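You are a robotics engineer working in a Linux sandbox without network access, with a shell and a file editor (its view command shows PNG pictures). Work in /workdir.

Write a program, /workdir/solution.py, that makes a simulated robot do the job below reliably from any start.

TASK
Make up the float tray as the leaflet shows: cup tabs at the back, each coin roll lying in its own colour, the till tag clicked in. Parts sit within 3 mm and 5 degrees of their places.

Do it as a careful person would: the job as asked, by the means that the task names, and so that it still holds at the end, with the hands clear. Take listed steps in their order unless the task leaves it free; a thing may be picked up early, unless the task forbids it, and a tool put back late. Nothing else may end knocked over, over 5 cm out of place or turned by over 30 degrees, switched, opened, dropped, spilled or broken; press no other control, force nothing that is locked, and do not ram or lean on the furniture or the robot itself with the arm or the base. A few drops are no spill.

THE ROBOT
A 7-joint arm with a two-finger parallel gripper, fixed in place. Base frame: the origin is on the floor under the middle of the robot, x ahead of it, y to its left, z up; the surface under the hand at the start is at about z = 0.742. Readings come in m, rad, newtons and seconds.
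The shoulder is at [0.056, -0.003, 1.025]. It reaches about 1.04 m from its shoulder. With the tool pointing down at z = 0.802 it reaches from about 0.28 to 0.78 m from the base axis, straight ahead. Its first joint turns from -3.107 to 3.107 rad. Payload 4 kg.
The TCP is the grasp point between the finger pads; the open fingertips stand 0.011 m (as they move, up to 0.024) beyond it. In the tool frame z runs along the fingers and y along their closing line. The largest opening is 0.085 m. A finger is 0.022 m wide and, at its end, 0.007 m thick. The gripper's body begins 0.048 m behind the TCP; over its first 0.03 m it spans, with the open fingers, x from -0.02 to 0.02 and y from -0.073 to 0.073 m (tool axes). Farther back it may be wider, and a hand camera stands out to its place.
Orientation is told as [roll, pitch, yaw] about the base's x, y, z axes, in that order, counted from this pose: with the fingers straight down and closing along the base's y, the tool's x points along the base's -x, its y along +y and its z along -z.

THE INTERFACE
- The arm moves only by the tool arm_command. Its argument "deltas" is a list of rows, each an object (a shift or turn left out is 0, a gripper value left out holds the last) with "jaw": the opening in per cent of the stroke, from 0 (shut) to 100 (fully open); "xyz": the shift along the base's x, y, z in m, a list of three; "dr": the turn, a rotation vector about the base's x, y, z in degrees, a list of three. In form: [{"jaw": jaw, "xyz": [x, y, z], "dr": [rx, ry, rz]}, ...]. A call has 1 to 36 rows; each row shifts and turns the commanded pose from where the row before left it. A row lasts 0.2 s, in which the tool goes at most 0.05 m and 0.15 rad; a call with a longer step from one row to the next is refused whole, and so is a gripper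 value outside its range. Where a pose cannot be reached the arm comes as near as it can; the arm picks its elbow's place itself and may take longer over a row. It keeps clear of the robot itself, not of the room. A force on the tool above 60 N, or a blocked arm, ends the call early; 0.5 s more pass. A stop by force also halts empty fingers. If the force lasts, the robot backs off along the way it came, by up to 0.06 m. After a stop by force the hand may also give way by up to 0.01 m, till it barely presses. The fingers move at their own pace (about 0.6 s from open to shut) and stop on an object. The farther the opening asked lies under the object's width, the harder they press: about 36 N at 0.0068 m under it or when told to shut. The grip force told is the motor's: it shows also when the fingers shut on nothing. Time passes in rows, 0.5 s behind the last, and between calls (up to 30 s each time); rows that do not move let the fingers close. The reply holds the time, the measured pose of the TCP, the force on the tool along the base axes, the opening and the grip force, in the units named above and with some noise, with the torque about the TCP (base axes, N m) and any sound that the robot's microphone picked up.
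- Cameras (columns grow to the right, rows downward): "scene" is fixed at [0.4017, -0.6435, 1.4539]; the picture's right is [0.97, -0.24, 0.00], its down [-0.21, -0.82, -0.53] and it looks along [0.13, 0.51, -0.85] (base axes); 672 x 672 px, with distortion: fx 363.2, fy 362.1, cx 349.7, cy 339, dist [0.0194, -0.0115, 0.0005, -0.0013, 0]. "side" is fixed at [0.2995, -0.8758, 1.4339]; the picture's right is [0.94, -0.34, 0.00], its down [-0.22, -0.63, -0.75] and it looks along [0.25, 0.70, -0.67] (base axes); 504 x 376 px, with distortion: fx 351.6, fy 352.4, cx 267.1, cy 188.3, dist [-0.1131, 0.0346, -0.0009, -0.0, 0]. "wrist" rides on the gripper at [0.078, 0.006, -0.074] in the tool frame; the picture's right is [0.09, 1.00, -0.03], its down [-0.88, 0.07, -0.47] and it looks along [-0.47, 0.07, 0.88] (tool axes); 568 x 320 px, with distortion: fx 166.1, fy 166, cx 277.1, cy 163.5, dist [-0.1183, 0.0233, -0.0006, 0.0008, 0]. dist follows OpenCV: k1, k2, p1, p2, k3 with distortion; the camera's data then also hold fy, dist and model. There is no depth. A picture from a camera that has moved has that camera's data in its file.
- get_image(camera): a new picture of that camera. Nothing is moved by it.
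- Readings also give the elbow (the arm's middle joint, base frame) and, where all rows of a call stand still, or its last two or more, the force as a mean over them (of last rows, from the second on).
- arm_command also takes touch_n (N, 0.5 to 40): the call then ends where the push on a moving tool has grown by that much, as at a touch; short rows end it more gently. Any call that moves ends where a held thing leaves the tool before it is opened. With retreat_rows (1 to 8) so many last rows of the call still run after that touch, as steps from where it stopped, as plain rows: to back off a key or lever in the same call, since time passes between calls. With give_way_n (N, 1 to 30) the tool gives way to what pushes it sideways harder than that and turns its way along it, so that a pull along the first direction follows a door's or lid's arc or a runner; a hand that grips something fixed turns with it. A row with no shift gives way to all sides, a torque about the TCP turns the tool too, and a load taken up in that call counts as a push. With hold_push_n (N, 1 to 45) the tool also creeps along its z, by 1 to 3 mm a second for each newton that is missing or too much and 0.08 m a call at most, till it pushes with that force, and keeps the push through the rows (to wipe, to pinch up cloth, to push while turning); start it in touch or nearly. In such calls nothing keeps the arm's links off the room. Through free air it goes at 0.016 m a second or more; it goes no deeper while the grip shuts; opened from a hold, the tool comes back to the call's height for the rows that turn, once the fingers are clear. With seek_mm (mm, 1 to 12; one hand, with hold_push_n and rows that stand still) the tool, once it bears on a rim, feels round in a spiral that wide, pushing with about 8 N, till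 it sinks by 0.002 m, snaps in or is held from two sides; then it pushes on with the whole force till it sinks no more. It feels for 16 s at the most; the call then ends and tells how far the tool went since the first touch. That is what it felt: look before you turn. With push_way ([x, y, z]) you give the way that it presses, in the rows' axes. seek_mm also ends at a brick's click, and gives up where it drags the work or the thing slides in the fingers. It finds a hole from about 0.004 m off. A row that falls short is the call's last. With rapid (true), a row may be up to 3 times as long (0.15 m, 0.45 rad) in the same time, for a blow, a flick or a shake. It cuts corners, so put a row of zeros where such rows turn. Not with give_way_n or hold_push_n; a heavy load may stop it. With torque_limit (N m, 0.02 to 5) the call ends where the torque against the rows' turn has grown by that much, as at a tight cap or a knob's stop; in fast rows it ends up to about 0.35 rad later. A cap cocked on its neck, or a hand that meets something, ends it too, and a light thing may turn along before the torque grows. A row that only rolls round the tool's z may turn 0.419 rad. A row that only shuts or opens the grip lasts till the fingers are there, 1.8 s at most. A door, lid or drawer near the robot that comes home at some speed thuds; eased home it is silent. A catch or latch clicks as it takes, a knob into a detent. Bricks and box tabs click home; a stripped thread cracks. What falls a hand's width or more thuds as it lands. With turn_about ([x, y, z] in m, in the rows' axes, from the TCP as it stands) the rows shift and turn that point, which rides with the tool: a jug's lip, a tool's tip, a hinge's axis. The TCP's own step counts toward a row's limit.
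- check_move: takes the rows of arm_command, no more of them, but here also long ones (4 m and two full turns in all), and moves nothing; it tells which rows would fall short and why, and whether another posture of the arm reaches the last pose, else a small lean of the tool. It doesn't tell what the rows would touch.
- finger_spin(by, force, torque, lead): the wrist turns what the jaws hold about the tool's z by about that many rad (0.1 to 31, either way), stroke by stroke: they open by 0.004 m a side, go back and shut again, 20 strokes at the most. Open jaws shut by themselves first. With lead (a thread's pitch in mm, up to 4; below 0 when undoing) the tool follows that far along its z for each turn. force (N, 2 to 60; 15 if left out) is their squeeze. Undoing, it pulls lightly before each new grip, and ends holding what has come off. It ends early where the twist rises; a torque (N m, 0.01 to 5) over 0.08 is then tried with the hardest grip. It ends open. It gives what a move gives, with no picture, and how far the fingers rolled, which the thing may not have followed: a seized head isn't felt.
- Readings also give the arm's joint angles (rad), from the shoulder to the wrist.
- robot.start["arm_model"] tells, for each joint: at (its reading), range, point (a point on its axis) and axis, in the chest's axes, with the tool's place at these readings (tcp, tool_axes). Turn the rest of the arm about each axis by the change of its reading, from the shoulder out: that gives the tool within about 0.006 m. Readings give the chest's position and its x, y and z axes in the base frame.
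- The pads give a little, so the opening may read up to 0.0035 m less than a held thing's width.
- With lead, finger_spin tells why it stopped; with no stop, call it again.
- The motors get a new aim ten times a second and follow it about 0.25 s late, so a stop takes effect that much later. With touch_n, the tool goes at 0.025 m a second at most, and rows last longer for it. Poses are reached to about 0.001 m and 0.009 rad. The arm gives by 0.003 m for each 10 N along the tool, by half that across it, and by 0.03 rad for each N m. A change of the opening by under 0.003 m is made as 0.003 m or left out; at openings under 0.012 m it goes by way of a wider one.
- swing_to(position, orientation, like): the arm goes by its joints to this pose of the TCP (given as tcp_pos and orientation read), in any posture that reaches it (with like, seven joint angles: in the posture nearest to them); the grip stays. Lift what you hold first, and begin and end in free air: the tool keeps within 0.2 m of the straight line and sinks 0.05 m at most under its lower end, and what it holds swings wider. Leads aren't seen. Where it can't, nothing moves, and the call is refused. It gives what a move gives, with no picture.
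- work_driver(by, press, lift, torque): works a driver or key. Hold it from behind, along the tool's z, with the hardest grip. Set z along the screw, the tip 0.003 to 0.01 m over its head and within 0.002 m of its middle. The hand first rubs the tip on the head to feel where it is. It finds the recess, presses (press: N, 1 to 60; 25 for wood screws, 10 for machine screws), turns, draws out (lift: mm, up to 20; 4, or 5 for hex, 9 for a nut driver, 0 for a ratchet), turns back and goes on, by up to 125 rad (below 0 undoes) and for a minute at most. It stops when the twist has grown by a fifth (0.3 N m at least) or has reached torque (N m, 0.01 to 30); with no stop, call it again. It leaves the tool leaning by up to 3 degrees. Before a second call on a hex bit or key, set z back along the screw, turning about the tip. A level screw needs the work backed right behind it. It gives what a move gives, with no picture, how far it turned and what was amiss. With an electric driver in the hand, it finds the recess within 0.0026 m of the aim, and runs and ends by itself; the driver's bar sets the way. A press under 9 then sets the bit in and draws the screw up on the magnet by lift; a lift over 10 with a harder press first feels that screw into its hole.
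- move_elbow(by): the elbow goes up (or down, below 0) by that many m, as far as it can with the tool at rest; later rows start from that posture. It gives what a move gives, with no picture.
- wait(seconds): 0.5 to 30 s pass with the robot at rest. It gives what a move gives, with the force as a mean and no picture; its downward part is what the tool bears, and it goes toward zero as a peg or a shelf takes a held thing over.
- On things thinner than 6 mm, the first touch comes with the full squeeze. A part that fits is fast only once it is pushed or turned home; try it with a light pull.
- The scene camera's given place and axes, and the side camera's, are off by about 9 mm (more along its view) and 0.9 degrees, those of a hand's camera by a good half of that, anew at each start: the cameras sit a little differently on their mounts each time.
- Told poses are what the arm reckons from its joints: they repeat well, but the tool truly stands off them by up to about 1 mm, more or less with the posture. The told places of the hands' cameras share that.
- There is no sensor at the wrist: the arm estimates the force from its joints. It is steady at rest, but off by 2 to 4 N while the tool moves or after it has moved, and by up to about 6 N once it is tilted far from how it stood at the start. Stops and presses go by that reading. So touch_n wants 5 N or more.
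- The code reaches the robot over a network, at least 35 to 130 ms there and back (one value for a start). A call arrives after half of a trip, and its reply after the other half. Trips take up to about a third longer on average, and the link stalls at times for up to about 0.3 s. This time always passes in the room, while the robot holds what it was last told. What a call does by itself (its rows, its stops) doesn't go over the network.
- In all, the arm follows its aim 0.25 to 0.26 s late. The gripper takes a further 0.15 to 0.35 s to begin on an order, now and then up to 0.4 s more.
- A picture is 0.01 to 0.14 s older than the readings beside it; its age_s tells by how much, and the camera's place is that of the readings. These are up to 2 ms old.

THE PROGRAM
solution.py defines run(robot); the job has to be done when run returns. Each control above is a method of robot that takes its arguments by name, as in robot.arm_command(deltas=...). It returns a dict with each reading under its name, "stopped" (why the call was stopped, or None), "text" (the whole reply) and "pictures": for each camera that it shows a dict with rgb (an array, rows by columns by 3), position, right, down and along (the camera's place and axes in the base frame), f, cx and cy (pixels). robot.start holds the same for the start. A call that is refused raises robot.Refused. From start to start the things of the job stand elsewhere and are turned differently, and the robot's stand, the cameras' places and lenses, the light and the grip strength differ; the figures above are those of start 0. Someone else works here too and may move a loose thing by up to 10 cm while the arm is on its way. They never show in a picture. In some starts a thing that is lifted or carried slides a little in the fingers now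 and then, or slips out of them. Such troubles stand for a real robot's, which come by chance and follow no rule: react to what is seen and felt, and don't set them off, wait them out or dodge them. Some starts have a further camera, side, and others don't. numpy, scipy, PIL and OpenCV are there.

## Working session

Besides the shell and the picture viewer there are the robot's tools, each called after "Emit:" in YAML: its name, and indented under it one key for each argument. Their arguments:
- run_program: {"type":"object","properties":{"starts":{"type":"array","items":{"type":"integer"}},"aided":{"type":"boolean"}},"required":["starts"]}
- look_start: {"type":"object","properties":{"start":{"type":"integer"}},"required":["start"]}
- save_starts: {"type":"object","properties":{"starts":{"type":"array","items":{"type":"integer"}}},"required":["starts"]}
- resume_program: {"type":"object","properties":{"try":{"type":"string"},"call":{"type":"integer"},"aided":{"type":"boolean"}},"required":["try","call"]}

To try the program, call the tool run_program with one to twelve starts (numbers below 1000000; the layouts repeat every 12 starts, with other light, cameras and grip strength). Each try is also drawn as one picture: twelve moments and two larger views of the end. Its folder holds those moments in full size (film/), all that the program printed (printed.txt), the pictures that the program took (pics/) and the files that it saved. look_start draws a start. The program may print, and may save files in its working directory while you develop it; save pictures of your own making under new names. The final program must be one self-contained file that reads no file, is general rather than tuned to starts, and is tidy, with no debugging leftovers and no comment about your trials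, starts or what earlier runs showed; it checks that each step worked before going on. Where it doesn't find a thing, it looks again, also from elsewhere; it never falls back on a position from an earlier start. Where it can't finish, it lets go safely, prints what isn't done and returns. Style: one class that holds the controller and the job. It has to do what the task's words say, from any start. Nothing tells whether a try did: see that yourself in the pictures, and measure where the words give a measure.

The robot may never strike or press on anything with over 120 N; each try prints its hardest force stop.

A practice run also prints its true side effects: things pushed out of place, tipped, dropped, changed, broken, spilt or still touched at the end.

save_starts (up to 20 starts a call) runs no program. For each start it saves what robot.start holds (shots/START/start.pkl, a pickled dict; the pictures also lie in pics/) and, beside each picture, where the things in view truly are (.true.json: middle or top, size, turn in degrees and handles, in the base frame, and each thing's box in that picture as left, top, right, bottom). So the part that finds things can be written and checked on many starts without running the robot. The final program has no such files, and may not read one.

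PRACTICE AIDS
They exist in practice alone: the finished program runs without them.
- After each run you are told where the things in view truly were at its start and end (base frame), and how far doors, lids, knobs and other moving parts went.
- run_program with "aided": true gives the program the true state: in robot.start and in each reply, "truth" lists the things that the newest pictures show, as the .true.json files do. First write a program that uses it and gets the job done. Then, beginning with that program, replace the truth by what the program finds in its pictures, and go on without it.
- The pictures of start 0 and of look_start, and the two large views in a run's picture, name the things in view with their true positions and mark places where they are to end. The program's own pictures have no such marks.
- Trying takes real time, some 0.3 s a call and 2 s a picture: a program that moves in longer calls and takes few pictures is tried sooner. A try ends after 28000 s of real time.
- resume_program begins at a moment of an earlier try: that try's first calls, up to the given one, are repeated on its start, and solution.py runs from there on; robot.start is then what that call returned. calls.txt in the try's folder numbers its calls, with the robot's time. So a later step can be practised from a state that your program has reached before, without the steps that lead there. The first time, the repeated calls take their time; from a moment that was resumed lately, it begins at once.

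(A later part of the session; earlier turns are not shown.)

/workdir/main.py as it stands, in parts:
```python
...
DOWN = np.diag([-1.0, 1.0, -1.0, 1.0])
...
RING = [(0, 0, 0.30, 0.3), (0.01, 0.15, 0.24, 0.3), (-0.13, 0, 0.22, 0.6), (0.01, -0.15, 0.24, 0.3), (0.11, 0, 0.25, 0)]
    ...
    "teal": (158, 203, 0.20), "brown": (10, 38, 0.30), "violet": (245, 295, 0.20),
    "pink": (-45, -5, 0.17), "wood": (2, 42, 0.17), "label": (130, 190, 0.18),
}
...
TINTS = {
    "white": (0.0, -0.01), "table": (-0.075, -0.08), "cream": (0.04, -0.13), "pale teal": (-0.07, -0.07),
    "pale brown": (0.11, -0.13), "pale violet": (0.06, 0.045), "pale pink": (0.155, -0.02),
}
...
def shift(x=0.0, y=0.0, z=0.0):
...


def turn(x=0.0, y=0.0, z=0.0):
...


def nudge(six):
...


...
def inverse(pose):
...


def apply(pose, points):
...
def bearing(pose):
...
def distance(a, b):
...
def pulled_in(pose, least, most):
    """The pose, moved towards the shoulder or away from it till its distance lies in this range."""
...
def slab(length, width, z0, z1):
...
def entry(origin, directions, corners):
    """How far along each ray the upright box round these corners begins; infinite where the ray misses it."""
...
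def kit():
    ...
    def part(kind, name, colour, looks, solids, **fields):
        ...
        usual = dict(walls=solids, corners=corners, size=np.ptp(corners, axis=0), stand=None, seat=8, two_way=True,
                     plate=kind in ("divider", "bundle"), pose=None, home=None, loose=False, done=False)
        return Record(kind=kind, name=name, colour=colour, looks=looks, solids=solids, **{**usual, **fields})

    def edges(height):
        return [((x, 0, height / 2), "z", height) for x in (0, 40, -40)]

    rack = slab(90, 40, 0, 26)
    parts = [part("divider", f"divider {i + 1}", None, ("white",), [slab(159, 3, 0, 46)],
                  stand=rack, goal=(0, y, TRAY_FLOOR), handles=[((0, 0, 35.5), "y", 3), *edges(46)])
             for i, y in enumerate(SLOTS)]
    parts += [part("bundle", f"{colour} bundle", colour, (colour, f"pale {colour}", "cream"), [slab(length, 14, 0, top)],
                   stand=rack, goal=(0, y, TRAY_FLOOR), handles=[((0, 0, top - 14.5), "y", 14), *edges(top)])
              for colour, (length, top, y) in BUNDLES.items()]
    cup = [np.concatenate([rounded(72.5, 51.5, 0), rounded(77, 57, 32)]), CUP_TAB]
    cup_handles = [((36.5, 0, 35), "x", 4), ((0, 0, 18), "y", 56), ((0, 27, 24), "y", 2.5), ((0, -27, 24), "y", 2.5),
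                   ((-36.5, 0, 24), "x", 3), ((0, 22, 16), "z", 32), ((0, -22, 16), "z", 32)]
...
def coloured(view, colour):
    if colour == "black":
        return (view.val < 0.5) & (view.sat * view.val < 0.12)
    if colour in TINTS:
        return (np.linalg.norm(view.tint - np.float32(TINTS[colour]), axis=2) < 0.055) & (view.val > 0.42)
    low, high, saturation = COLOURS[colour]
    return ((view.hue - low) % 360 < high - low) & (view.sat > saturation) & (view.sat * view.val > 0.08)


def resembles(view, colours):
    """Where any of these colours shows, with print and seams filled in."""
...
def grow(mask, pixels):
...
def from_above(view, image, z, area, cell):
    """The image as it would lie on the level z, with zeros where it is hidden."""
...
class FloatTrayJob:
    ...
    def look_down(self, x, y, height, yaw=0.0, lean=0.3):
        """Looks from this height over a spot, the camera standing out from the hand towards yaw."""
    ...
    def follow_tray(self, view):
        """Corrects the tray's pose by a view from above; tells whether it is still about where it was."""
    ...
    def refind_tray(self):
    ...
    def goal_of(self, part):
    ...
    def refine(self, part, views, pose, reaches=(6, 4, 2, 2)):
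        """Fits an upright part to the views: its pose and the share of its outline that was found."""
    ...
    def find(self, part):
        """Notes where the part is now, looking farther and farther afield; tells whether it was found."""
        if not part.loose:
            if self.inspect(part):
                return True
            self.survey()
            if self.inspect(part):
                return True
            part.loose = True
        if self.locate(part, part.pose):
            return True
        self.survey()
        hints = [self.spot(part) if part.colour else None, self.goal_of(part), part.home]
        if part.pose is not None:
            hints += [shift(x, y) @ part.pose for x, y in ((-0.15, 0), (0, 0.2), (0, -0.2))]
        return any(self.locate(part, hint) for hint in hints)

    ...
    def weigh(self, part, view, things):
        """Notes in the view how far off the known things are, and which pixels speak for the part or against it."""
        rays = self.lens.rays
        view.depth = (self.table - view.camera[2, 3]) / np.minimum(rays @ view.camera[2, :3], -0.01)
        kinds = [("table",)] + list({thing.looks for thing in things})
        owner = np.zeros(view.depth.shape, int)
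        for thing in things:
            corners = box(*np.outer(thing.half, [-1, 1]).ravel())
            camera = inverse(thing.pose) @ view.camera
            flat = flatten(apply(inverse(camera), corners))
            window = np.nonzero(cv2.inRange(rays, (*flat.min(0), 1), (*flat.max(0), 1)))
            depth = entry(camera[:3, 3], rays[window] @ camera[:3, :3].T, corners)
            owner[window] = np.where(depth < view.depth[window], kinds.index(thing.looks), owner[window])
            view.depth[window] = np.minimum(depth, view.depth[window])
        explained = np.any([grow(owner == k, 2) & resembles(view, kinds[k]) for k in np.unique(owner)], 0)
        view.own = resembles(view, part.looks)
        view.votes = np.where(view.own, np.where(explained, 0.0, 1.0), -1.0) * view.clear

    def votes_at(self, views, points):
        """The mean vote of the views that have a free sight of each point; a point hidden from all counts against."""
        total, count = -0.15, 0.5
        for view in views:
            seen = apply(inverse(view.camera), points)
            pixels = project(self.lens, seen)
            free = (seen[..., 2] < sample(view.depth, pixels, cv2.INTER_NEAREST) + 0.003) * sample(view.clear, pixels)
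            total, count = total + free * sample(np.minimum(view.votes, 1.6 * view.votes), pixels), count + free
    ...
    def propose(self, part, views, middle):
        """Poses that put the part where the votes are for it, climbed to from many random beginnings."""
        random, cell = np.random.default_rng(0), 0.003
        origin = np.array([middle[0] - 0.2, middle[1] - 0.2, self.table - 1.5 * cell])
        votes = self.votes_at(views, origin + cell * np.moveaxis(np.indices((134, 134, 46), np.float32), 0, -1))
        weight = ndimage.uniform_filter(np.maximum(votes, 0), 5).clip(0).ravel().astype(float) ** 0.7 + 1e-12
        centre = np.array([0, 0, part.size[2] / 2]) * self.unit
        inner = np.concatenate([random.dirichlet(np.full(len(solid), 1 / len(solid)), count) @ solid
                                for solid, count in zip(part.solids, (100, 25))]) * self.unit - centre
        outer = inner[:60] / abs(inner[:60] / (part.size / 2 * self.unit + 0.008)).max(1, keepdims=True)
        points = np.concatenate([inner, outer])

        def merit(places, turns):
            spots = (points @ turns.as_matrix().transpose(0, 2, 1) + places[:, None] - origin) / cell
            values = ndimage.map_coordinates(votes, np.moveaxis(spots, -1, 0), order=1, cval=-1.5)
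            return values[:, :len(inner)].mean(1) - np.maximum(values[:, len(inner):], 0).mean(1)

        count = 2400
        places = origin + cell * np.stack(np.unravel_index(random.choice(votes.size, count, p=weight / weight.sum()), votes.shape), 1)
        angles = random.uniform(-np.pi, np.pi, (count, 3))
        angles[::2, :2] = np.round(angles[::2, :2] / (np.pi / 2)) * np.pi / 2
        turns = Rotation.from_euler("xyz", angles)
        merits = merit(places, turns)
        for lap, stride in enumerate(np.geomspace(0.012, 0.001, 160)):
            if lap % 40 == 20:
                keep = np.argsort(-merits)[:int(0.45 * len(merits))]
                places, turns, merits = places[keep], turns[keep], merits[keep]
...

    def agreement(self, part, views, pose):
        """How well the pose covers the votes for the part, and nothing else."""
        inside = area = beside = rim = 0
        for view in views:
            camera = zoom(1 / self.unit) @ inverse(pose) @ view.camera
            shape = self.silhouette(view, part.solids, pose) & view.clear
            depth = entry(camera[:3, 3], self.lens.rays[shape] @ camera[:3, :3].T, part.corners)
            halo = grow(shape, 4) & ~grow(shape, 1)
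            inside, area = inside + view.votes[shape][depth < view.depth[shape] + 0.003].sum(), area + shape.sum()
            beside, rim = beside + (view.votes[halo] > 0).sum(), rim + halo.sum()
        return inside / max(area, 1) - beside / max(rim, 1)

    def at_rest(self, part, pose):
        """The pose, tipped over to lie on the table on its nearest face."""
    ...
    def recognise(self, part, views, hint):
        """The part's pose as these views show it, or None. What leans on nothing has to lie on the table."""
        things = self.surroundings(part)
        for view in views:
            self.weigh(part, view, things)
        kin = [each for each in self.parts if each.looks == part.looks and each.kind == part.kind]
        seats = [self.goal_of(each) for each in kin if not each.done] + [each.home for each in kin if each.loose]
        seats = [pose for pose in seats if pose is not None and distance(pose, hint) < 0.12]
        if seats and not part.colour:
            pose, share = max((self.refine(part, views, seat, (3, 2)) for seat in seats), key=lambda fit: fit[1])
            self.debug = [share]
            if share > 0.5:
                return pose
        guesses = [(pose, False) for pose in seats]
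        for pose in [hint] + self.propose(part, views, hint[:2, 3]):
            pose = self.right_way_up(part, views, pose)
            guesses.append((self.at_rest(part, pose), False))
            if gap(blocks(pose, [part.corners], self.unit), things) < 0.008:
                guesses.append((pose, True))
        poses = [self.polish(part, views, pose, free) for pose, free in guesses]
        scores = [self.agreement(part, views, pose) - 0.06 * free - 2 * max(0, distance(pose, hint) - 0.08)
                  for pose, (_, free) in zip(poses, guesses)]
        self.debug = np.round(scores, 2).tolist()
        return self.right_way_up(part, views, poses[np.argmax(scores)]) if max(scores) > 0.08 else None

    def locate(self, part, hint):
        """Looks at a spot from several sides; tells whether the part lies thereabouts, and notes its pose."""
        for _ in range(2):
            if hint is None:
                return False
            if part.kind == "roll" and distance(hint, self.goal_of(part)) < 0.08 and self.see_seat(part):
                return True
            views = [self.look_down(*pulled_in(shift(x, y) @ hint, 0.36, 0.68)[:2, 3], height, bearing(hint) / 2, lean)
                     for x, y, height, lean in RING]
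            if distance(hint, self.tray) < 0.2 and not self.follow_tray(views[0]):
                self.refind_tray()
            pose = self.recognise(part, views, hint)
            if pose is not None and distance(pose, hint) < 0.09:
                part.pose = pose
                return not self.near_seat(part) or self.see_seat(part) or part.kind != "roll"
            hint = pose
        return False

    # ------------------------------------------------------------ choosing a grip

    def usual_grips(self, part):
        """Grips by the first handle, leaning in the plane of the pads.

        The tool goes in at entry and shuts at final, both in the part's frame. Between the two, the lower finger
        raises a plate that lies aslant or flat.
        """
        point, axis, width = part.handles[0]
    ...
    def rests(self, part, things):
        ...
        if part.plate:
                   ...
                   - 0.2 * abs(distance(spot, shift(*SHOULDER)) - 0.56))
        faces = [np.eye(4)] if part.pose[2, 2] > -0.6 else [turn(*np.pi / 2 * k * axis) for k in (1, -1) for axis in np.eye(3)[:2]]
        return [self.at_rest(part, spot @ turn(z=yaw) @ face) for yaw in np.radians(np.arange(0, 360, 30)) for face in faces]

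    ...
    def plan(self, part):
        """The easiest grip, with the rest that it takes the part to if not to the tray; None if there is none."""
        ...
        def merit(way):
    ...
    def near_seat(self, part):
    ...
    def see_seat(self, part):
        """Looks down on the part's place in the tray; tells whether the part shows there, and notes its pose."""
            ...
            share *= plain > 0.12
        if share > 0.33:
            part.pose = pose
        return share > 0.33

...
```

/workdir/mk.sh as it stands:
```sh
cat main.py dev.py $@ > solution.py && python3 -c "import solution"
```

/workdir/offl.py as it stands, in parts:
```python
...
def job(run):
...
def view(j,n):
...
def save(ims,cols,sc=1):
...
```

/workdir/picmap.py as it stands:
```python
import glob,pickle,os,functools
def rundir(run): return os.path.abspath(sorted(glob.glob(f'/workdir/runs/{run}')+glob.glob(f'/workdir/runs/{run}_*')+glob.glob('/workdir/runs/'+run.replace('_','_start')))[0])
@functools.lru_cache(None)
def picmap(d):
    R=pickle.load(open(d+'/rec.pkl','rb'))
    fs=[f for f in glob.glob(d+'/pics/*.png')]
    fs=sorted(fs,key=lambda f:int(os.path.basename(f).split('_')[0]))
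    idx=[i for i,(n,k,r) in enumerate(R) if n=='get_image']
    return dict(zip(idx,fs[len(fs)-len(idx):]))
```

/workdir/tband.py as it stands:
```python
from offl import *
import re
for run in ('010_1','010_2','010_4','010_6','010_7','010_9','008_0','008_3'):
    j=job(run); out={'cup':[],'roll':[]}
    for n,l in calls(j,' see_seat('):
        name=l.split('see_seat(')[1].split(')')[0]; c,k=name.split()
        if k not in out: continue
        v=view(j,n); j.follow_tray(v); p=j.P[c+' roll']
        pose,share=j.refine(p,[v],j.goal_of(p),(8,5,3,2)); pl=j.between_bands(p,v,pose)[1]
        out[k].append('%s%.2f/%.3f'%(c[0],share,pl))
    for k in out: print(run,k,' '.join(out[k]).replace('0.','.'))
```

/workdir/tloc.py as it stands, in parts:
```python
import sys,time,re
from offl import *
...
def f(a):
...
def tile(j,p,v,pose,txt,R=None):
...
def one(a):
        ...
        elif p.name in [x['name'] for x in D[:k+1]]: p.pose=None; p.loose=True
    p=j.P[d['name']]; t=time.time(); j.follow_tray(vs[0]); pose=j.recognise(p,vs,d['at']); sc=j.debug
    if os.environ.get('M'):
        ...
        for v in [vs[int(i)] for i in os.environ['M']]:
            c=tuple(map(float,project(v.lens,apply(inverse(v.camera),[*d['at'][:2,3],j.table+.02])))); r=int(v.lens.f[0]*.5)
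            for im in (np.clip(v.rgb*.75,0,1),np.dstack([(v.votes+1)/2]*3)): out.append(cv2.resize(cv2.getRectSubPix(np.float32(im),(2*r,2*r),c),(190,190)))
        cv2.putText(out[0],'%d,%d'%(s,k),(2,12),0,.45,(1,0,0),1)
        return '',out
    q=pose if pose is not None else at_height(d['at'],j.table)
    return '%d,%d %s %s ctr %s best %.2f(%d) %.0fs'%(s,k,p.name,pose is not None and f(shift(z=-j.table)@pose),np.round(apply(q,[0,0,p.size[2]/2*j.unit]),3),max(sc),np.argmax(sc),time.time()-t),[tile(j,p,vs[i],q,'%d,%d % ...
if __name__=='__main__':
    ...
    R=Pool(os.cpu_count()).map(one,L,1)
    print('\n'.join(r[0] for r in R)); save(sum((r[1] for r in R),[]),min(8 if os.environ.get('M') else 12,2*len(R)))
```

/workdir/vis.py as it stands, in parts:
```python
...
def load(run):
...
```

View /workdir/v/m.png

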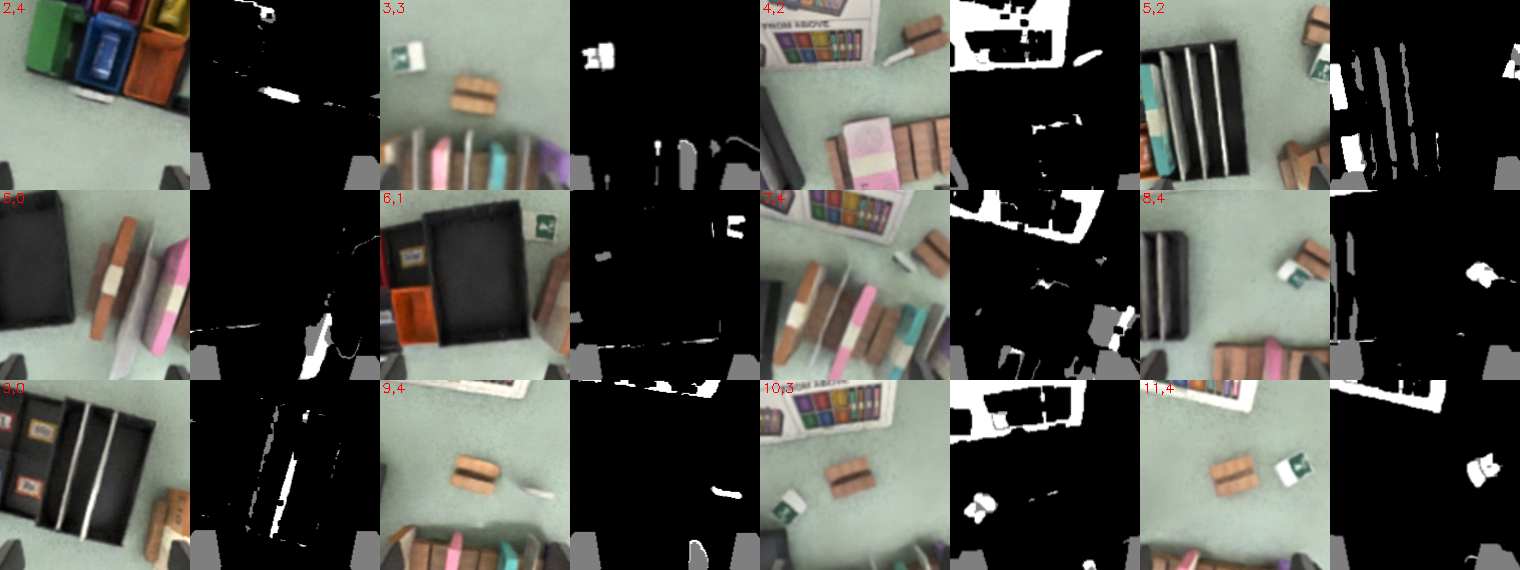

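```bash
cd /workdir && python3 - <<'E'
s=open('main.py').read()
a='''        view.own = resembles(view, part.looks)
        view.votes = np.where(view.own, np.where(explained, 0.0, 1.0), -1.0) * view.clear
'''
b='''        view.own = resembles(view, part.looks)
        view.votes = np.where(view.own, np.where(explained, 0.0, 1.0), -1.0) * view.clear
        # patches too large for the part, such as the leaflet, say nothing
        patches, _ = ndimage.label(ndimage.binary_fill_holes(view.votes > 0))
        spots = rays * view.depth[..., None]
        for number, window in enumerate(ndimage.find_objects(patches), 1):
            patch = patches[window] == number
            if np.ptp(spots[window][patch], axis=0).max() > 1.2 * part.size.max() * self.unit + 0.04:
                view.votes[window][patch] = -0.1
'''
assert a in s; s=s.replace(a,b)
s=s.replace(''' "wood": (2, 42, 0.17), "label": (130, 190, 0.18),''',''' "wood": (2, 42, 0.17),''')
s=s.replace('''    if colour in TINTS:
''','''    if colour == "label":
        return (abs(view.hue - 160) < 28) & (view.sat > 0.13 * view.val + 0.03) & (view.val > 0.25)
    if colour in TINTS:
''')
s=s.replace("self.debug = [share]","self.debug = [share]; self.shares=[round(self.refine(part, views, seat, (3, 2))[1],2) for seat in seats]")
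open('main.py','w').write(s)
t=open('tloc.py').read()
t=t.replace("%.0fs'%(","%s'%(").replace("time.time()-t),[tile","getattr(j,'shares','')),[tile")
open('tloc.py','w').write(t)
E
OMP_NUM_THREADS=1 python3 tloc.py divider tag
```

```text
0,0 divider 2 <489 -318 2|-90 -0 -20> ctr [ 0.498 -0.296  0.743] best 0.62(5) [0.04, 0.04]
2,4 till tag <497 -90 18|47 3 165> ctr [ 0.501 -0.071  0.771] best 0.15(5) [0.2]
3,0 divider 1 False ctr [ 0.474 -0.328  0.775] best -0.01(4) [0.38]
3,3 till tag False ctr [ 0.61  -0.33   0.776] best -0.05(5) [0.0]
4,2 till tag <700 -363 0|0 0 -161> ctr [ 0.7   -0.363  0.772] best 0.20(1) 
5,2 till tag <631 -361 39|178 -40 -110> ctr [ 0.624 -0.376  0.767] best 0.17(2) 
6,0 divider 1 False ctr [ 0.55  -0.213  0.773] best -0.04(12) [0.04, 0.03]
6,1 till tag False ctr [ 0.563 -0.105  0.774] best -0.18(3) 
7,0 divider 2 <513 -429 8|-0 -0 -20> ctr [ 0.513 -0.429  0.766] best 0.66(0) [0.07, 0.66]
7,4 till tag False ctr [ 0.612 -0.331  0.759] best -0.19(1) 
8,4 till tag <621 -293 17|-90 -0 148> ctr [ 0.61  -0.311  0.757] best 0.38(6) 
9,0 divider 2 <743 -336 0|0 0 -97> ctr [ 0.743 -0.336  0.76 ] best 0.29(10) [0.06, 0.05]
9,4 till tag False ctr [ 0.602 -0.442  0.761] best -0.29(11) 
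10,0 divider 1 <505 -294 8|-0 0 15> ctr [ 0.505 -0.294  0.772] best 0.58(0) [0.58]
10,3 till tag False ctr [ 0.722 -0.256  0.765] best 0.08(6) [0.0]
11,4 till tag False ctr [ 0.671 -0.464  0.758] best 0.06(4) [0.11]
```

View /workdir/v/m.png

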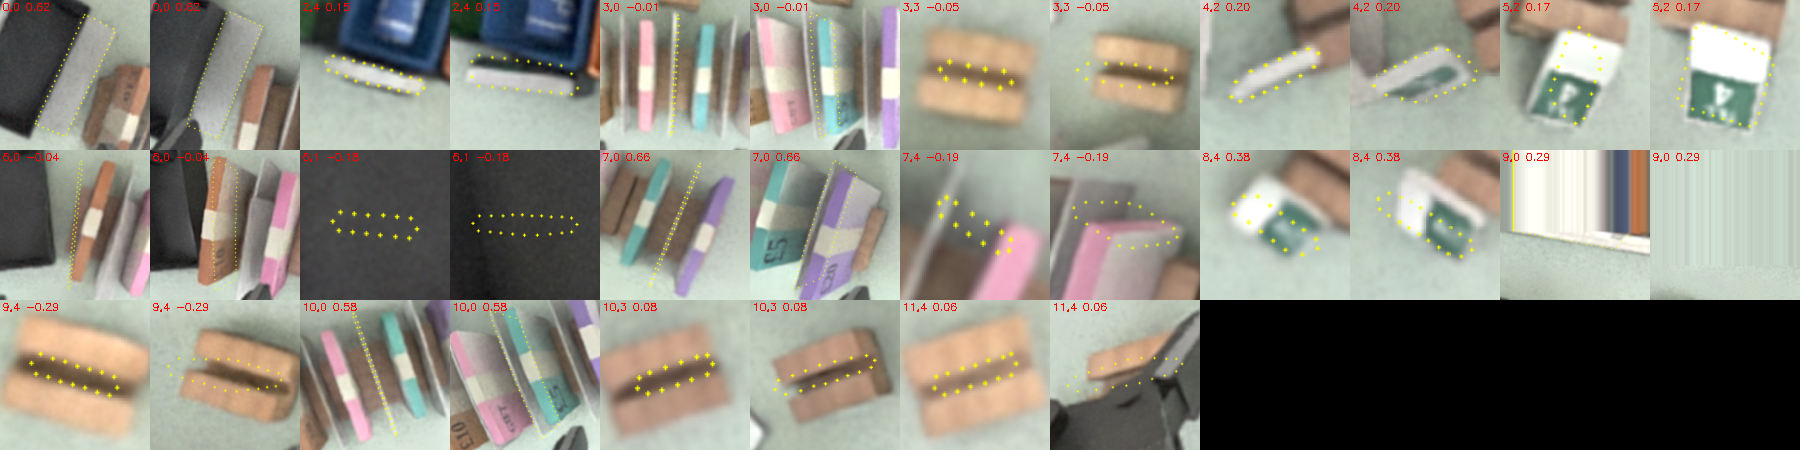

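```bash
cd /workdir && python3 - <<'E'
t=open('tloc.py').read()
t=t.replace("        return '',out","        return str(sc)+'\\n'+' '.join(f(shift(z=-j.table)@q@shift(z=p.size[2]/2*j.unit)) for q in j.propose(p,vs,d['at'][:2,3])[:5]),out")
t=t.replace("r=int(v.lens.f[0]*.5)","r=int(v.lens.f[0]*.6)").replace("(190,190)","(160,160)").replace("min(8 if os.environ.get('M') else 12,2*len(R))","10 if os.environ.get('M') else min(12,2*len(R))")
open('tloc.py','w').write(t)
E
M=01234 OMP_NUM_THREADS=1 python3 tloc.py 3,3 11,4 9,4 6,0
```

```text
[-0.8, -0.73, -0.14, -0.12, -0.22, -0.05]
<659 -231 18|-2 43 -166> <658 -237 22|-2 24 -130> <658 -236 24|16 10 9> <657 -231 14|-91 -33 35>
[-0.98, -0.84, -0.53, -0.14, -0.14, -0.29, -0.3, -0.3, -0.11, -0.23, -0.34, -0.15, -0.04, -0.17, -0.27, -0.28, -0.31]
<504 -275 22|-22 2 -7> <496 -292 22|-165 -1 158> <496 -291 27|-146 -7 155> <508 -289 20|6 0 -21> <505 -278 26|143 16 -17>
[-0.93, -1.0, -0.9, -0.95, -0.78, -0.88, -0.83, -0.8, -1.02, -0.88, -0.33, -0.29, -0.92, -0.81, -0.31]
<788 -503 56|-62 -19 -7> <789 -503 51|98 17 175> <786 -505 62|161 24 173> <788 -493 56|-174 18 178> <789 -502 57|38 -24 -6>
[-0.82, -0.73, -0.02, -0.11, 0.06, -0.09, -0.11]
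<687 -547 24|11 5 174> <686 -548 25|11 -8 -173> <687 -555 17|-93 15 -177> <689 -550 19|1 37 45> <689 -547 23|12 18 -151>
```

View /workdir/v/m.png

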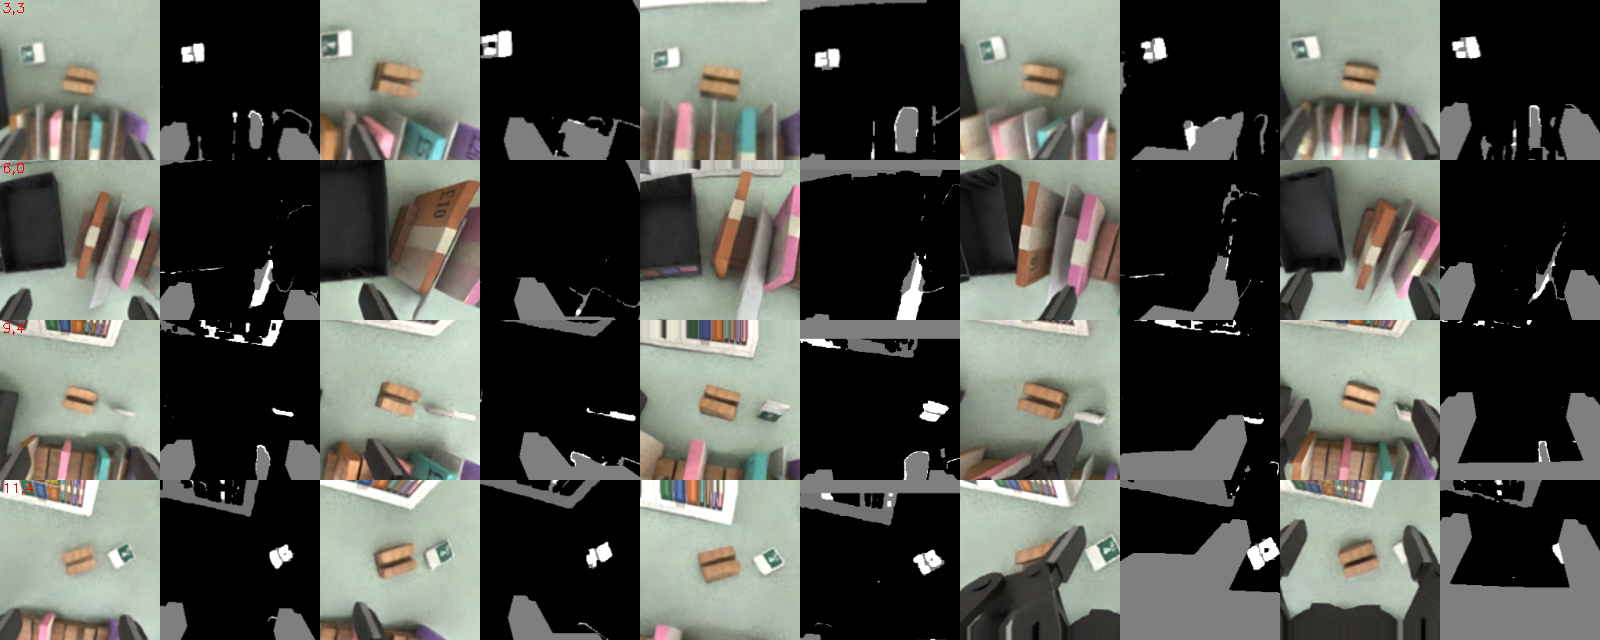

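```bash
cd /workdir && python3 - <<'E'
s=open('main.py').read()
def rep(a,b):
    global s
    assert a in s,a; s=s.replace(a,b)
rep('''        outer = inner[:60] / abs(inner[:60] / (part.size / 2 * self.unit + 0.008)).max(1, keepdims=True)
''','''        faces = np.tile(np.concatenate([np.eye(3), -np.eye(3)]), (10, 1))
        outer = np.where(faces, faces * (part.size / 2 * self.unit + 0.007), inner[:60])
''')
rep('''            return values[:, :len(inner)].mean(1) - np.maximum(values[:, len(inner):], 0).mean(1)
''','''            sideways = 1.02 - abs(turns.as_matrix()[:, 2] @ faces.T)
            return values[:, :len(inner)].mean(1) - np.average(np.maximum(values[:, len(inner):], 0), 1, sideways)
''')
rep('''        explained = np.any([grow(owner == k, 2) & resembles(view, kinds[k]) for k in np.unique(owner)], 0)
''','''        matches = [grow(owner == k, 2) & resembles(view, looks) for k, looks in enumerate(kinds)]
        explained = grow(~grow(~matches[0], 2), 2) | np.any(matches[1:], 0)
''')
rep('''None, ("white",), [slab(159''','''None, ("white", "cream", "pale pink", "pale violet"), [slab(159''')
rep("            if share > 0.5:\n                return pose","            if share > 0.33:\n                return pose")
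rep("distance(pose, hint) < 0.12]","distance(pose, hint) < 0.17]")
open('main.py','w').write(s)
E
OMP_NUM_THREADS=1 python3 tloc.py divider tag
```

```text
0,0 divider 2 <489 -318 2|-90 -0 -20> ctr [ 0.497 -0.296  0.743] best 0.59(5) [0.04, 0.04]
2,4 till tag <497 -90 18|47 2 165> ctr [ 0.501 -0.071  0.771] best 0.15(3) [0.2]
3,0 divider 1 <473 -325 9|0 0 -0> ctr [ 0.473 -0.325  0.784] best 0.38(0) [0.38]
3,3 till tag False ctr [ 0.61  -0.33   0.776] best -0.06(3) [0.0]
4,2 till tag <700 -363 0|0 0 -161> ctr [ 0.7   -0.363  0.772] best 0.19(2) [0.11]
5,2 till tag <629 -362 40|-178 -36 -107> ctr [ 0.626 -0.377  0.766] best 0.18(3) [0.33]
6,0 divider 1 False ctr [ 0.55  -0.213  0.773] best -0.07(5) [0.04, 0.04, 0.03, 0.12]
6,1 till tag False ctr [ 0.563 -0.105  0.774] best -0.16(4) 
7,0 divider 2 <513 -429 8|-0 -0 -20> ctr [ 0.513 -0.429  0.766] best 0.66(0) [0.07, 0.66]
7,4 till tag False ctr [ 0.612 -0.331  0.759] best -0.18(1) 
8,4 till tag <620 -292 17|-90 -0 151> ctr [ 0.609 -0.312  0.757] best 0.37(4) [0.1]
9,0 divider 2 <538 -233 27|6 -14 165> ctr [ 0.544 -0.232  0.785] best 0.34(4) [0.06, 0.05]
9,4 till tag False ctr [ 0.602 -0.442  0.761] best -0.26(13) 
10,0 divider 1 <505 -294 8|-0 0 15> ctr [ 0.505 -0.294  0.772] best 0.58(0) [0.58]
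10,3 till tag <687 -176 19|-90 -0 10> ctr [ 0.682 -0.151  0.759] best 0.15(4) [0.0]
11,4 till tag <685 -529 19|-90 -0 -180> ctr [ 0.685 -0.554  0.752] best 0.09(3) [0.11]
```

View /workdir/v/m.png

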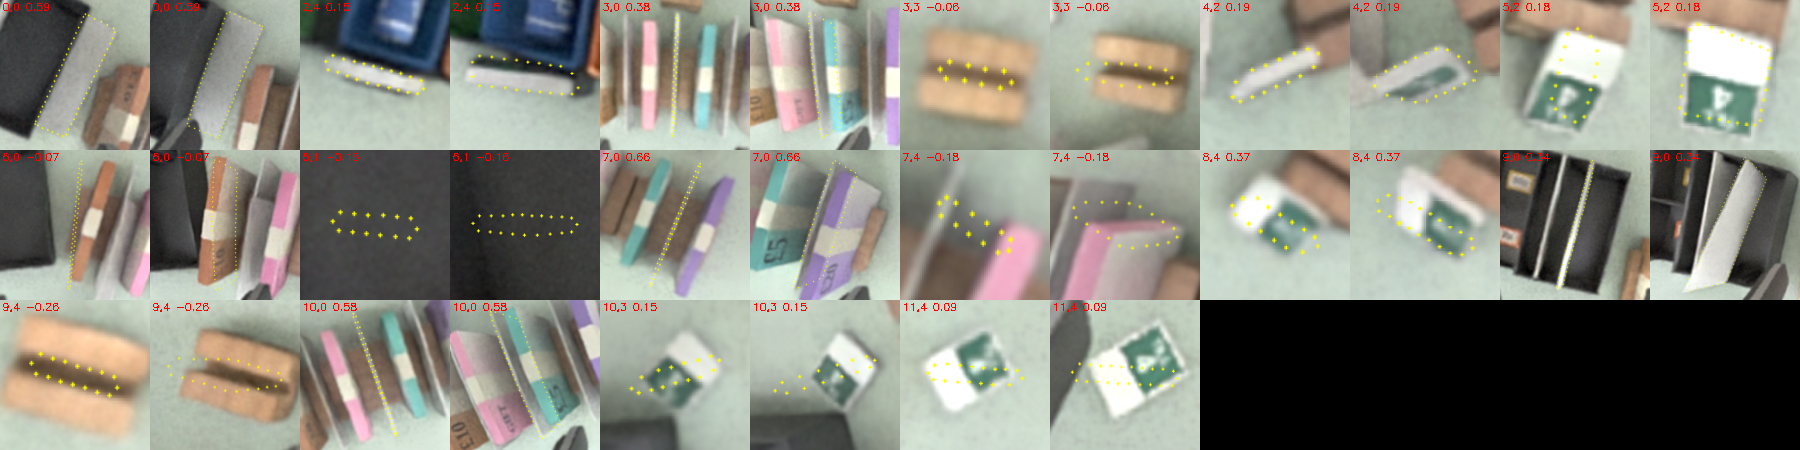

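```bash
cd /workdir && python3 - <<'E'
s=open('main.py').read()
i=s.index("        count = 2400\n"); j=s.index("    def agreement(")
s=s[:i]+'''        def climb(turns, level=None):
            cells = np.unravel_index(random.choice(votes.size, len(turns), p=weight / weight.sum()), votes.shape)
            places = origin + cell * np.stack(cells, 1)
            places[:, 2] = level or places[:, 2]
            merits = merit(places, turns)
            for lap, stride in enumerate(np.geomspace(0.012, 0.001, 80 if level else 160)):
                if lap % 40 == 20:
                    keep = np.argsort(-merits)[:int(0.45 * len(merits))]
                    places, turns, merits = places[keep], turns[keep], merits[keep]
                steps = stride * random.normal(size=(len(merits), 6)) * (random.random((len(merits), 6)) < 0.45)
                moves, spins = turns.apply(steps[:, :3]), turns.apply(30 * steps[:, 3:])
                if level:
                    moves, spins = moves * [1, 1, 0], spins * [0, 0, 1]
                tried = places + moves, Rotation.from_rotvec(spins) * turns
                gained = merit(*tried)
                better = gained > merits
                places[better], merits[better] = tried[0][better], gained[better]
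                turns = Rotation.from_quat(np.where(better[:, None], tried[1].as_quat(), turns.as_quat()))
            return [nudge([*places[k], *turns[k].as_rotvec()]) for k in np.argsort(-merits)]

        lying, leaning = [], []
        for face in FACES[:3 if part.two_way else 6]:
            rest = self.at_rest(part, face) @ shift(*centre)
            spins = Rotation.from_rotvec(np.outer(random.uniform(-np.pi, np.pi, 250), [0, 0, 1]))
            lying.append(climb(spins * Rotation.from_matrix(rest[:3, :3]), rest[2, 3])[0])
        for pose in climb(Rotation.from_quat(random.normal(size=(1600, 4)))):
            if all(distance(pose, other) > 0.015 or abs(np.diag(inverse(other) @ pose)).min() < 0.95 for other in leaning):
                leaning.append(pose)
        flips = [np.eye(4)] + [turn(*axis) for axis in np.pi * np.eye(3)] * (not part.two_way)
        return [pose @ flip @ shift(*-centre) for pose in lying + leaning[:8 // len(flips) + 1] for flip in flips]

'''+s[j:]
s=s.replace('''LEANS =''','''FACES = [turn(x * np.pi / 2, y * np.pi / 2) for x, y in ((0, 0), (1, 0), (0, 1), (-1, 0), (0, -1), (2, 0))]
LEANS =''',1)
a="faces = [np.eye(4)] if part.pose[2, 2] > -0.6 else [turn(*np.pi / 2 * k * axis) for k in (1, -1) for axis in np.eye(3)[:2]]"
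assert a in s
s=s.replace(a,"faces = FACES[:1] if part.pose[2, 2] > -0.6 else FACES[1:5]")
open('main.py','w').write(s)
E
OMP_NUM_THREADS=1 python3 tloc.py tag; cp v/m.png v/e.png; python3 - <<'E'
from offl import *
ims=[]
for s,k,c in ((3,3,(.662,-.232)),(11,4,(.687,-.555)),(10,3,(.68,-.16))):
    j=job(f'011_{s}'); d=pickle.load(open(j.robot.d+'/drops.pkl','rb'))[k]
    for n in (0,2):
        v=view(j,d['views'][n]); cell=j.unit/3
        im=np.dstack([from_above(v,v.rgb[...,i],j.table+8*j.unit,(c[0]-120*cell,c[0]+119.5*cell,c[1]-120*cell,c[1]+119.5*cell),cell) for i in range(3)])[::-1,::-1]*.7
        im[::30,::30]=(1,0,0); ims.append(im)
save(ims,6)
a=cv2.imread('v/e.png'); b=cv2.imread('v/m.png'); cv2.imwrite('v/m.png',np.vstack([a,np.pad(b,((0,0),(0,a.shape[1]-b.shape[1]),(0,0)))]))
E
```

```text
2,4 till tag <494 -92 21|59 -4 168> ctr [ 0.5   -0.071  0.769] best 0.15(9) [0.2]
3,3 till tag <666 -251 4|-101 90 0> ctr [ 0.661 -0.226  0.755] best 0.43(4) [0.0]
4,2 till tag <700 -363 0|0 0 -161> ctr [ 0.7   -0.363  0.772] best 0.19(6) [0.11]
5,2 till tag <628 -369 44|171 21 50> ctr [ 0.625 -0.378  0.768] best 0.15(9) [0.33]
6,1 till tag False ctr [ 0.563 -0.105  0.774] best -0.12(7) 
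7,4 till tag False ctr [ 0.612 -0.331  0.759] best -0.19(3) 
8,4 till tag <619 -292 17|-90 -0 151> ctr [ 0.609 -0.312  0.757] best 0.36(11) [0.1]
9,4 till tag False ctr [ 0.602 -0.442  0.761] best -0.16(3) 
10,3 till tag <698 -170 4|-136 90 0> ctr [ 0.68  -0.152  0.744] best 0.45(4) [0.0]
11,4 till tag <672 -534 4|50 90 0> ctr [ 0.689 -0.553  0.737] best 0.50(4) [0.11]
multiprocessing/pool.py:48: UserWarning: Gimbal lock detected. Setting third angle to zero since it is not possible to uniquely determine all angles.
  return list(map(*args))
multiprocessing/pool.py:48: UserWarning: Gimbal lock detected. Setting third angle to zero since it is not possible to uniquely determine all angles.
  return list(map(*args))
```

View /workdir/v/m.png

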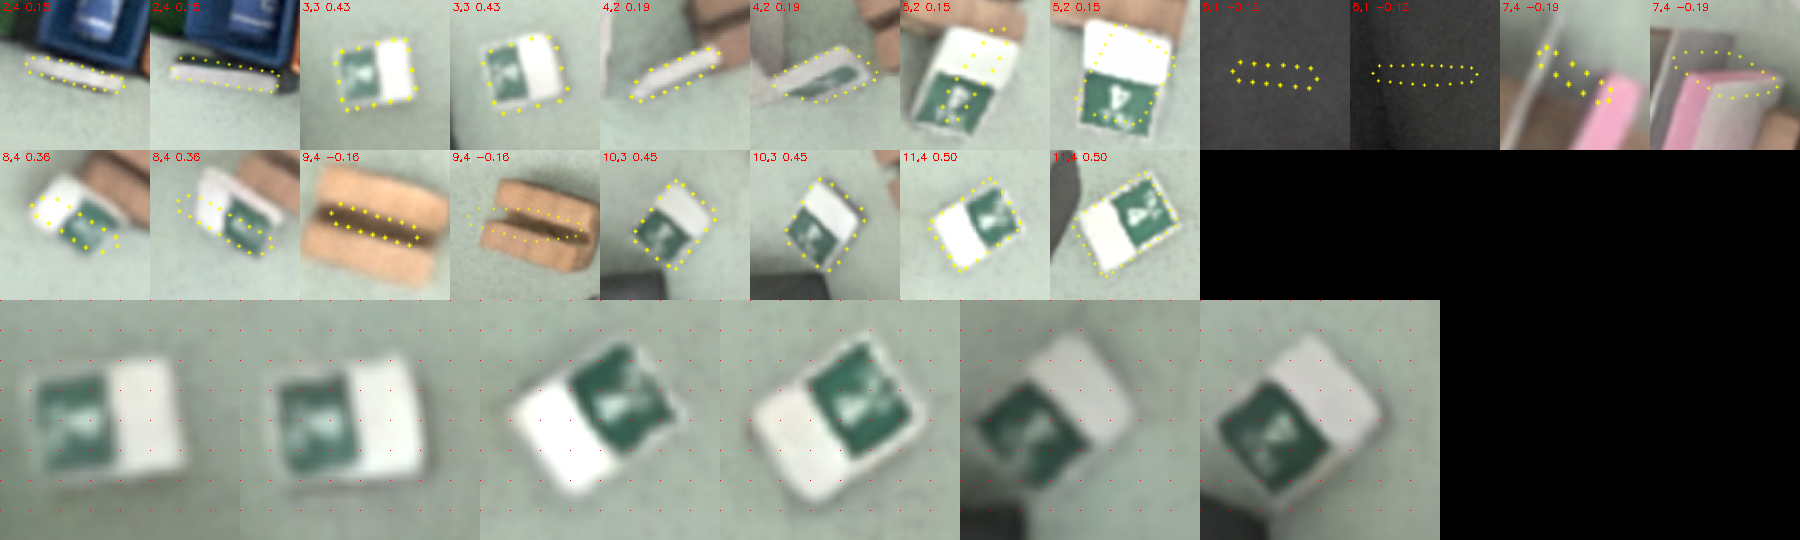

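```bash
cd /workdir && python3 - <<'E'
s=open('main.py').read()
def rep(a,b):
    global s
    assert a in s,a; s=s.replace(a,b)
rep("return (abs(view.hue - 160) < 28) & (view.sat > 0.13 * view.val + 0.03) & (view.val > 0.25)","return grow(~grow((abs(view.hue - 160) > 28) | (view.sat < 0.13 * view.val + 0.04) | (view.val < 0.25), 1), 3)")
rep("; self.shares=[round(self.refine(part, views, seat, (3, 2))[1],2) for seat in seats]","")
rep("            if share > 0.33:\n                return pose","            if share > (0.3 if part.plate else 0.5):\n                return pose, share")
rep("poses[np.argmax(scores)]) if max(scores) > 0.08 else None","poses[np.argmax(scores)]), max(scores)")
rep('"""The part\'s pose as these views show it, or None. What leans on nothing has to lie on the table."""','"""The part\'s likeliest pose in these views, and its score. What leans on nothing has to lie on the table."""')
i=s.index("        for _ in range(2):\n            if hint is None"); j=s.index("    # ------------------------------------------------------------ choosing")
s=s[:i]+'''        for near in (0.05, 0.09):
            if part.kind == "roll" and distance(hint, self.goal_of(part)) < 0.08 and self.see_seat(part):
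                return True
            views = [self.look_down(*pulled_in(shift(x, y) @ hint, 0.36, 0.68)[:2, 3], height, bearing(hint) / 2, lean)
                     for x, y, height, lean in RING]
            if distance(hint, self.tray) < 0.15 and not self.follow_tray(views[0]):
                self.refind_tray()
            pose, score = self.recognise(part, views, hint)
            if score > 0.08 and distance(pose, hint) < near:
                part.pose = pose
                return not self.near_seat(part) or self.see_seat(part) or part.kind != "roll"
            if score < -0.3:
                break
            hint = pose
        return False

'''+s[j:]
rep("        if self.locate(part, part.pose):","        if part.pose is not None and self.locate(part, part.pose):")
rep("for hint in hints)","for hint in hints if hint is not None)")
open('main.py','w').write(s)
t=open('tloc.py').read()
t=t.replace("pose=j.recognise(p,vs,d['at'])","pose=j.recognise(p,vs,d['at'])[0]").replace("import sys,time,re","import sys,time,re,warnings; warnings.simplefilter('ignore')").replace("for i in (0,3)]","for i in ((3,) if os.environ.get('ONE') else (0,3))]")
open('tloc.py','w').write(t)
E
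ONE=1 OMP_NUM_THREADS=1 python3 tloc.py tag roll cup bundle | sed 's/ ctr.*best//' | tr '\n' ';'
```

```text
0,1 yellow cup <625 -68 32|-0 -25 68> 0.29(55) ;0,2 purple roll <657 -15 0|0 -0 151> -0.18(3) ;1,0 teal bundle <507 -364 8|0 -0 -11> 0.15(0) ;1,1 green cup <431 189 -0|0 -0 97> 0.88(27) ;1,2 yellow roll <510 -41 24|0 16 51> -0.00(7) ;1,3 green roll <691 238 8|-0 0 3> 0.27(0) ;2,0 pink bundle <542 -300 5|0 0 -15> 0.36(0) ;2,1 green cup <574 -26 14|-1 -16 -15> 0.65(51) ;2,2 purple roll <679 -58 27|-140 90 0> -0.03(2) ;2,3 blue roll <551 -88 8|0 -0 -15> 0.00(0) ;2,4 till tag <499 -74 6|0 -0 -16> 0.09(0) ;3,1 green cup <521 129 5|0 -0 4> 0.64(0) ;3,2 blue roll <525 68 8|0 -0 3> 0.00(0) ;3,3 till tag <665 -251 4|-82 -90 0> 0.56(4) ;4,0 pink bundle <554 -353 30|90 -0 -172> 0.38(11) ;4,1 red roll <570 25 7|0 0 17> 0.39(0) ;4,2 till tag <700 -364 0|0 0 -161> 0.13(5) ;5,0 teal bundle <567 -135 5|-0 -0 -0> 0.37(0) ;5,1 red roll <611 -20 8|0 0 0> 0.00(0) ;5,2 till tag <641 -388 19|90 0 -135> 0.19(4) ;6,1 till tag <652 -168 4|90 90 0> 0.21(3) ;7,1 blue cup <524 187 -0|0 -0 123> 0.60(3) ;7,2 red roll <599 -3 7|0 0 -8> 0.00(0) ;7,3 blue roll <755 273 8|0 -0 -1> 0.46(0) ;7,4 till tag <483 -486 18|90 0 71> -0.18(13) ;8,0 brown bundle <587 -86 4|-0 -0 3> 0.30(0) ;8,1 red cup <546 157 30|29 -34 -4> 0.60(59) ;8,2 purple roll <714 376 7|0 0 -2> 0.31(0) ;8,3 red roll <623 40 7|0 0 1> 0.37(0) ;8,4 till tag <623 -295 13|-93 -39 153> 0.71(13) ;9,1 orange cup <547 -17 34|1 29 75> 0.54(58) ;9,2 red roll <773 114 11|-0 2 -1> 0.12(9) ;9,3 green roll <669 62 -0|0 0 175> 0.42(6) ;9,4 till tag <489 -484 15|-14 9 87> 0.07(13) ;10,1 blue cup <442 206 38|-0 85 159> 0.58(11) ;10,2 orange roll <607 79 0|-0 0 -5> -0.34(4) ;10,3 till tag <696 -169 4|16 90 146> 0.57(4) ;11,0 brown bundle <560 -163 5|-0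 0 14> 0.25(0) ;11,1 blue cup <537 164 -0|-0 -0 3> 0.91(2) ;11,2 red roll <567 -11 8|0 0 15> 0.00(0) ;11,3 green roll <515 50 49|-0 29 -2> 0.40(15) ;11,4 till tag <675 -534 4|55 90 0> 0.63(4) ;
```

View /workdir/v/m.png

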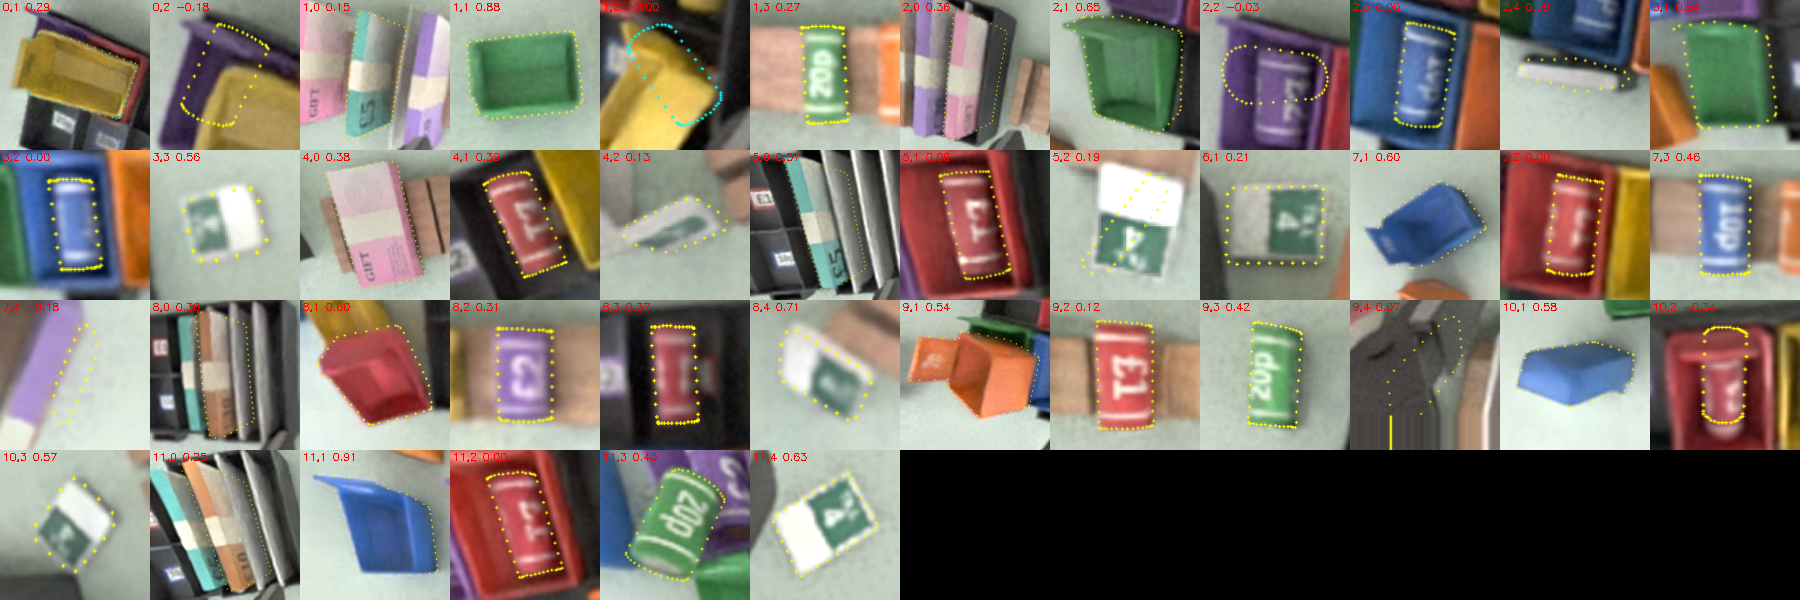

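```bash
cd /workdir
sh mk.sh && cat > tplan.py <<'E'
import sys,time,warnings; warnings.simplefilter('ignore')
from offl import *
from tloc import f
for s in (0,6):
    j=job(f'011_{s}'); D=pickle.load(open(j.robot.d+'/drops.pkl','rb')); view(j,D[0]['overview'][0])
    for p,(a,b) in zip(j.parts,pickle.load(open(f'{j.robot.d}/stock.pkl','rb'))): p.pose,p.home=a,b
    for p in j.parts:
        t=time.time(); g=j.plan(p); 
        if j.debug>0.35 or p.kind=='tag': print(p.name,f(p.pose),g and f(g.entry@DOWN),g and round(g.opening,3),g and g.rest is not None,'%.2f %.1fs'%(j.debug,time.time()-t))
E
python3 tplan.py
```

```text
purple cup <693 299 742|0 0 6> <37 -6 60|0 14 -90> 0.017 False 0.68 0.0s
red cup <483 122 742|0 0 12> <37 0 60|0 0 -90> 0.017 False 0.41 0.1s
yellow cup <678 92 742|0 0 -6> <37 0 60|0 0 -90> 0.017 False 0.39 0.1s
blue cup <471 212 742|0 0 18> <37 0 60|0 0 -90> 0.017 False 0.38 0.1s
yellow roll <807 215 750|0 0 -12> <-6 0 33|0 14 180> 0.037 False 0.38 0.0s
till tag <618 -439 750|0 0 -54> <0 0 58|0 0 180> 0.05 False 0.02 0.0s
purple cup <591 392 749|0 0 18> <39 0 62|0 0 -90> 0.017 False 0.39 0.0s
red cup <582 218 749|0 0 12> <39 0 62|0 0 -90> 0.017 False 0.46 0.1s
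yellow cup <351 347 749|0 0 54> <39 0 62|0 0 90> 0.017 False 0.43 0.1s
blue cup <612 311 749|0 0 6> <39 0 62|0 0 -90> 0.017 False 0.41 0.0s
orange cup <465 209 749|0 0 12> <39 0 62|0 0 -90> 0.017 False 0.49 0.1s
yellow roll <744 434 757|0 0 -12> <-10 0 32|0 25 180> 0.038 False 0.89 0.0s
blue roll <726 386 757|0 0 -6> <-6 0 32|0 14 180> 0.035 False 0.40 0.0s
till tag <822 -106 757|0 0 36> <-7 0 60|0 16 180> 0.052 False 0.50 0.0s
```

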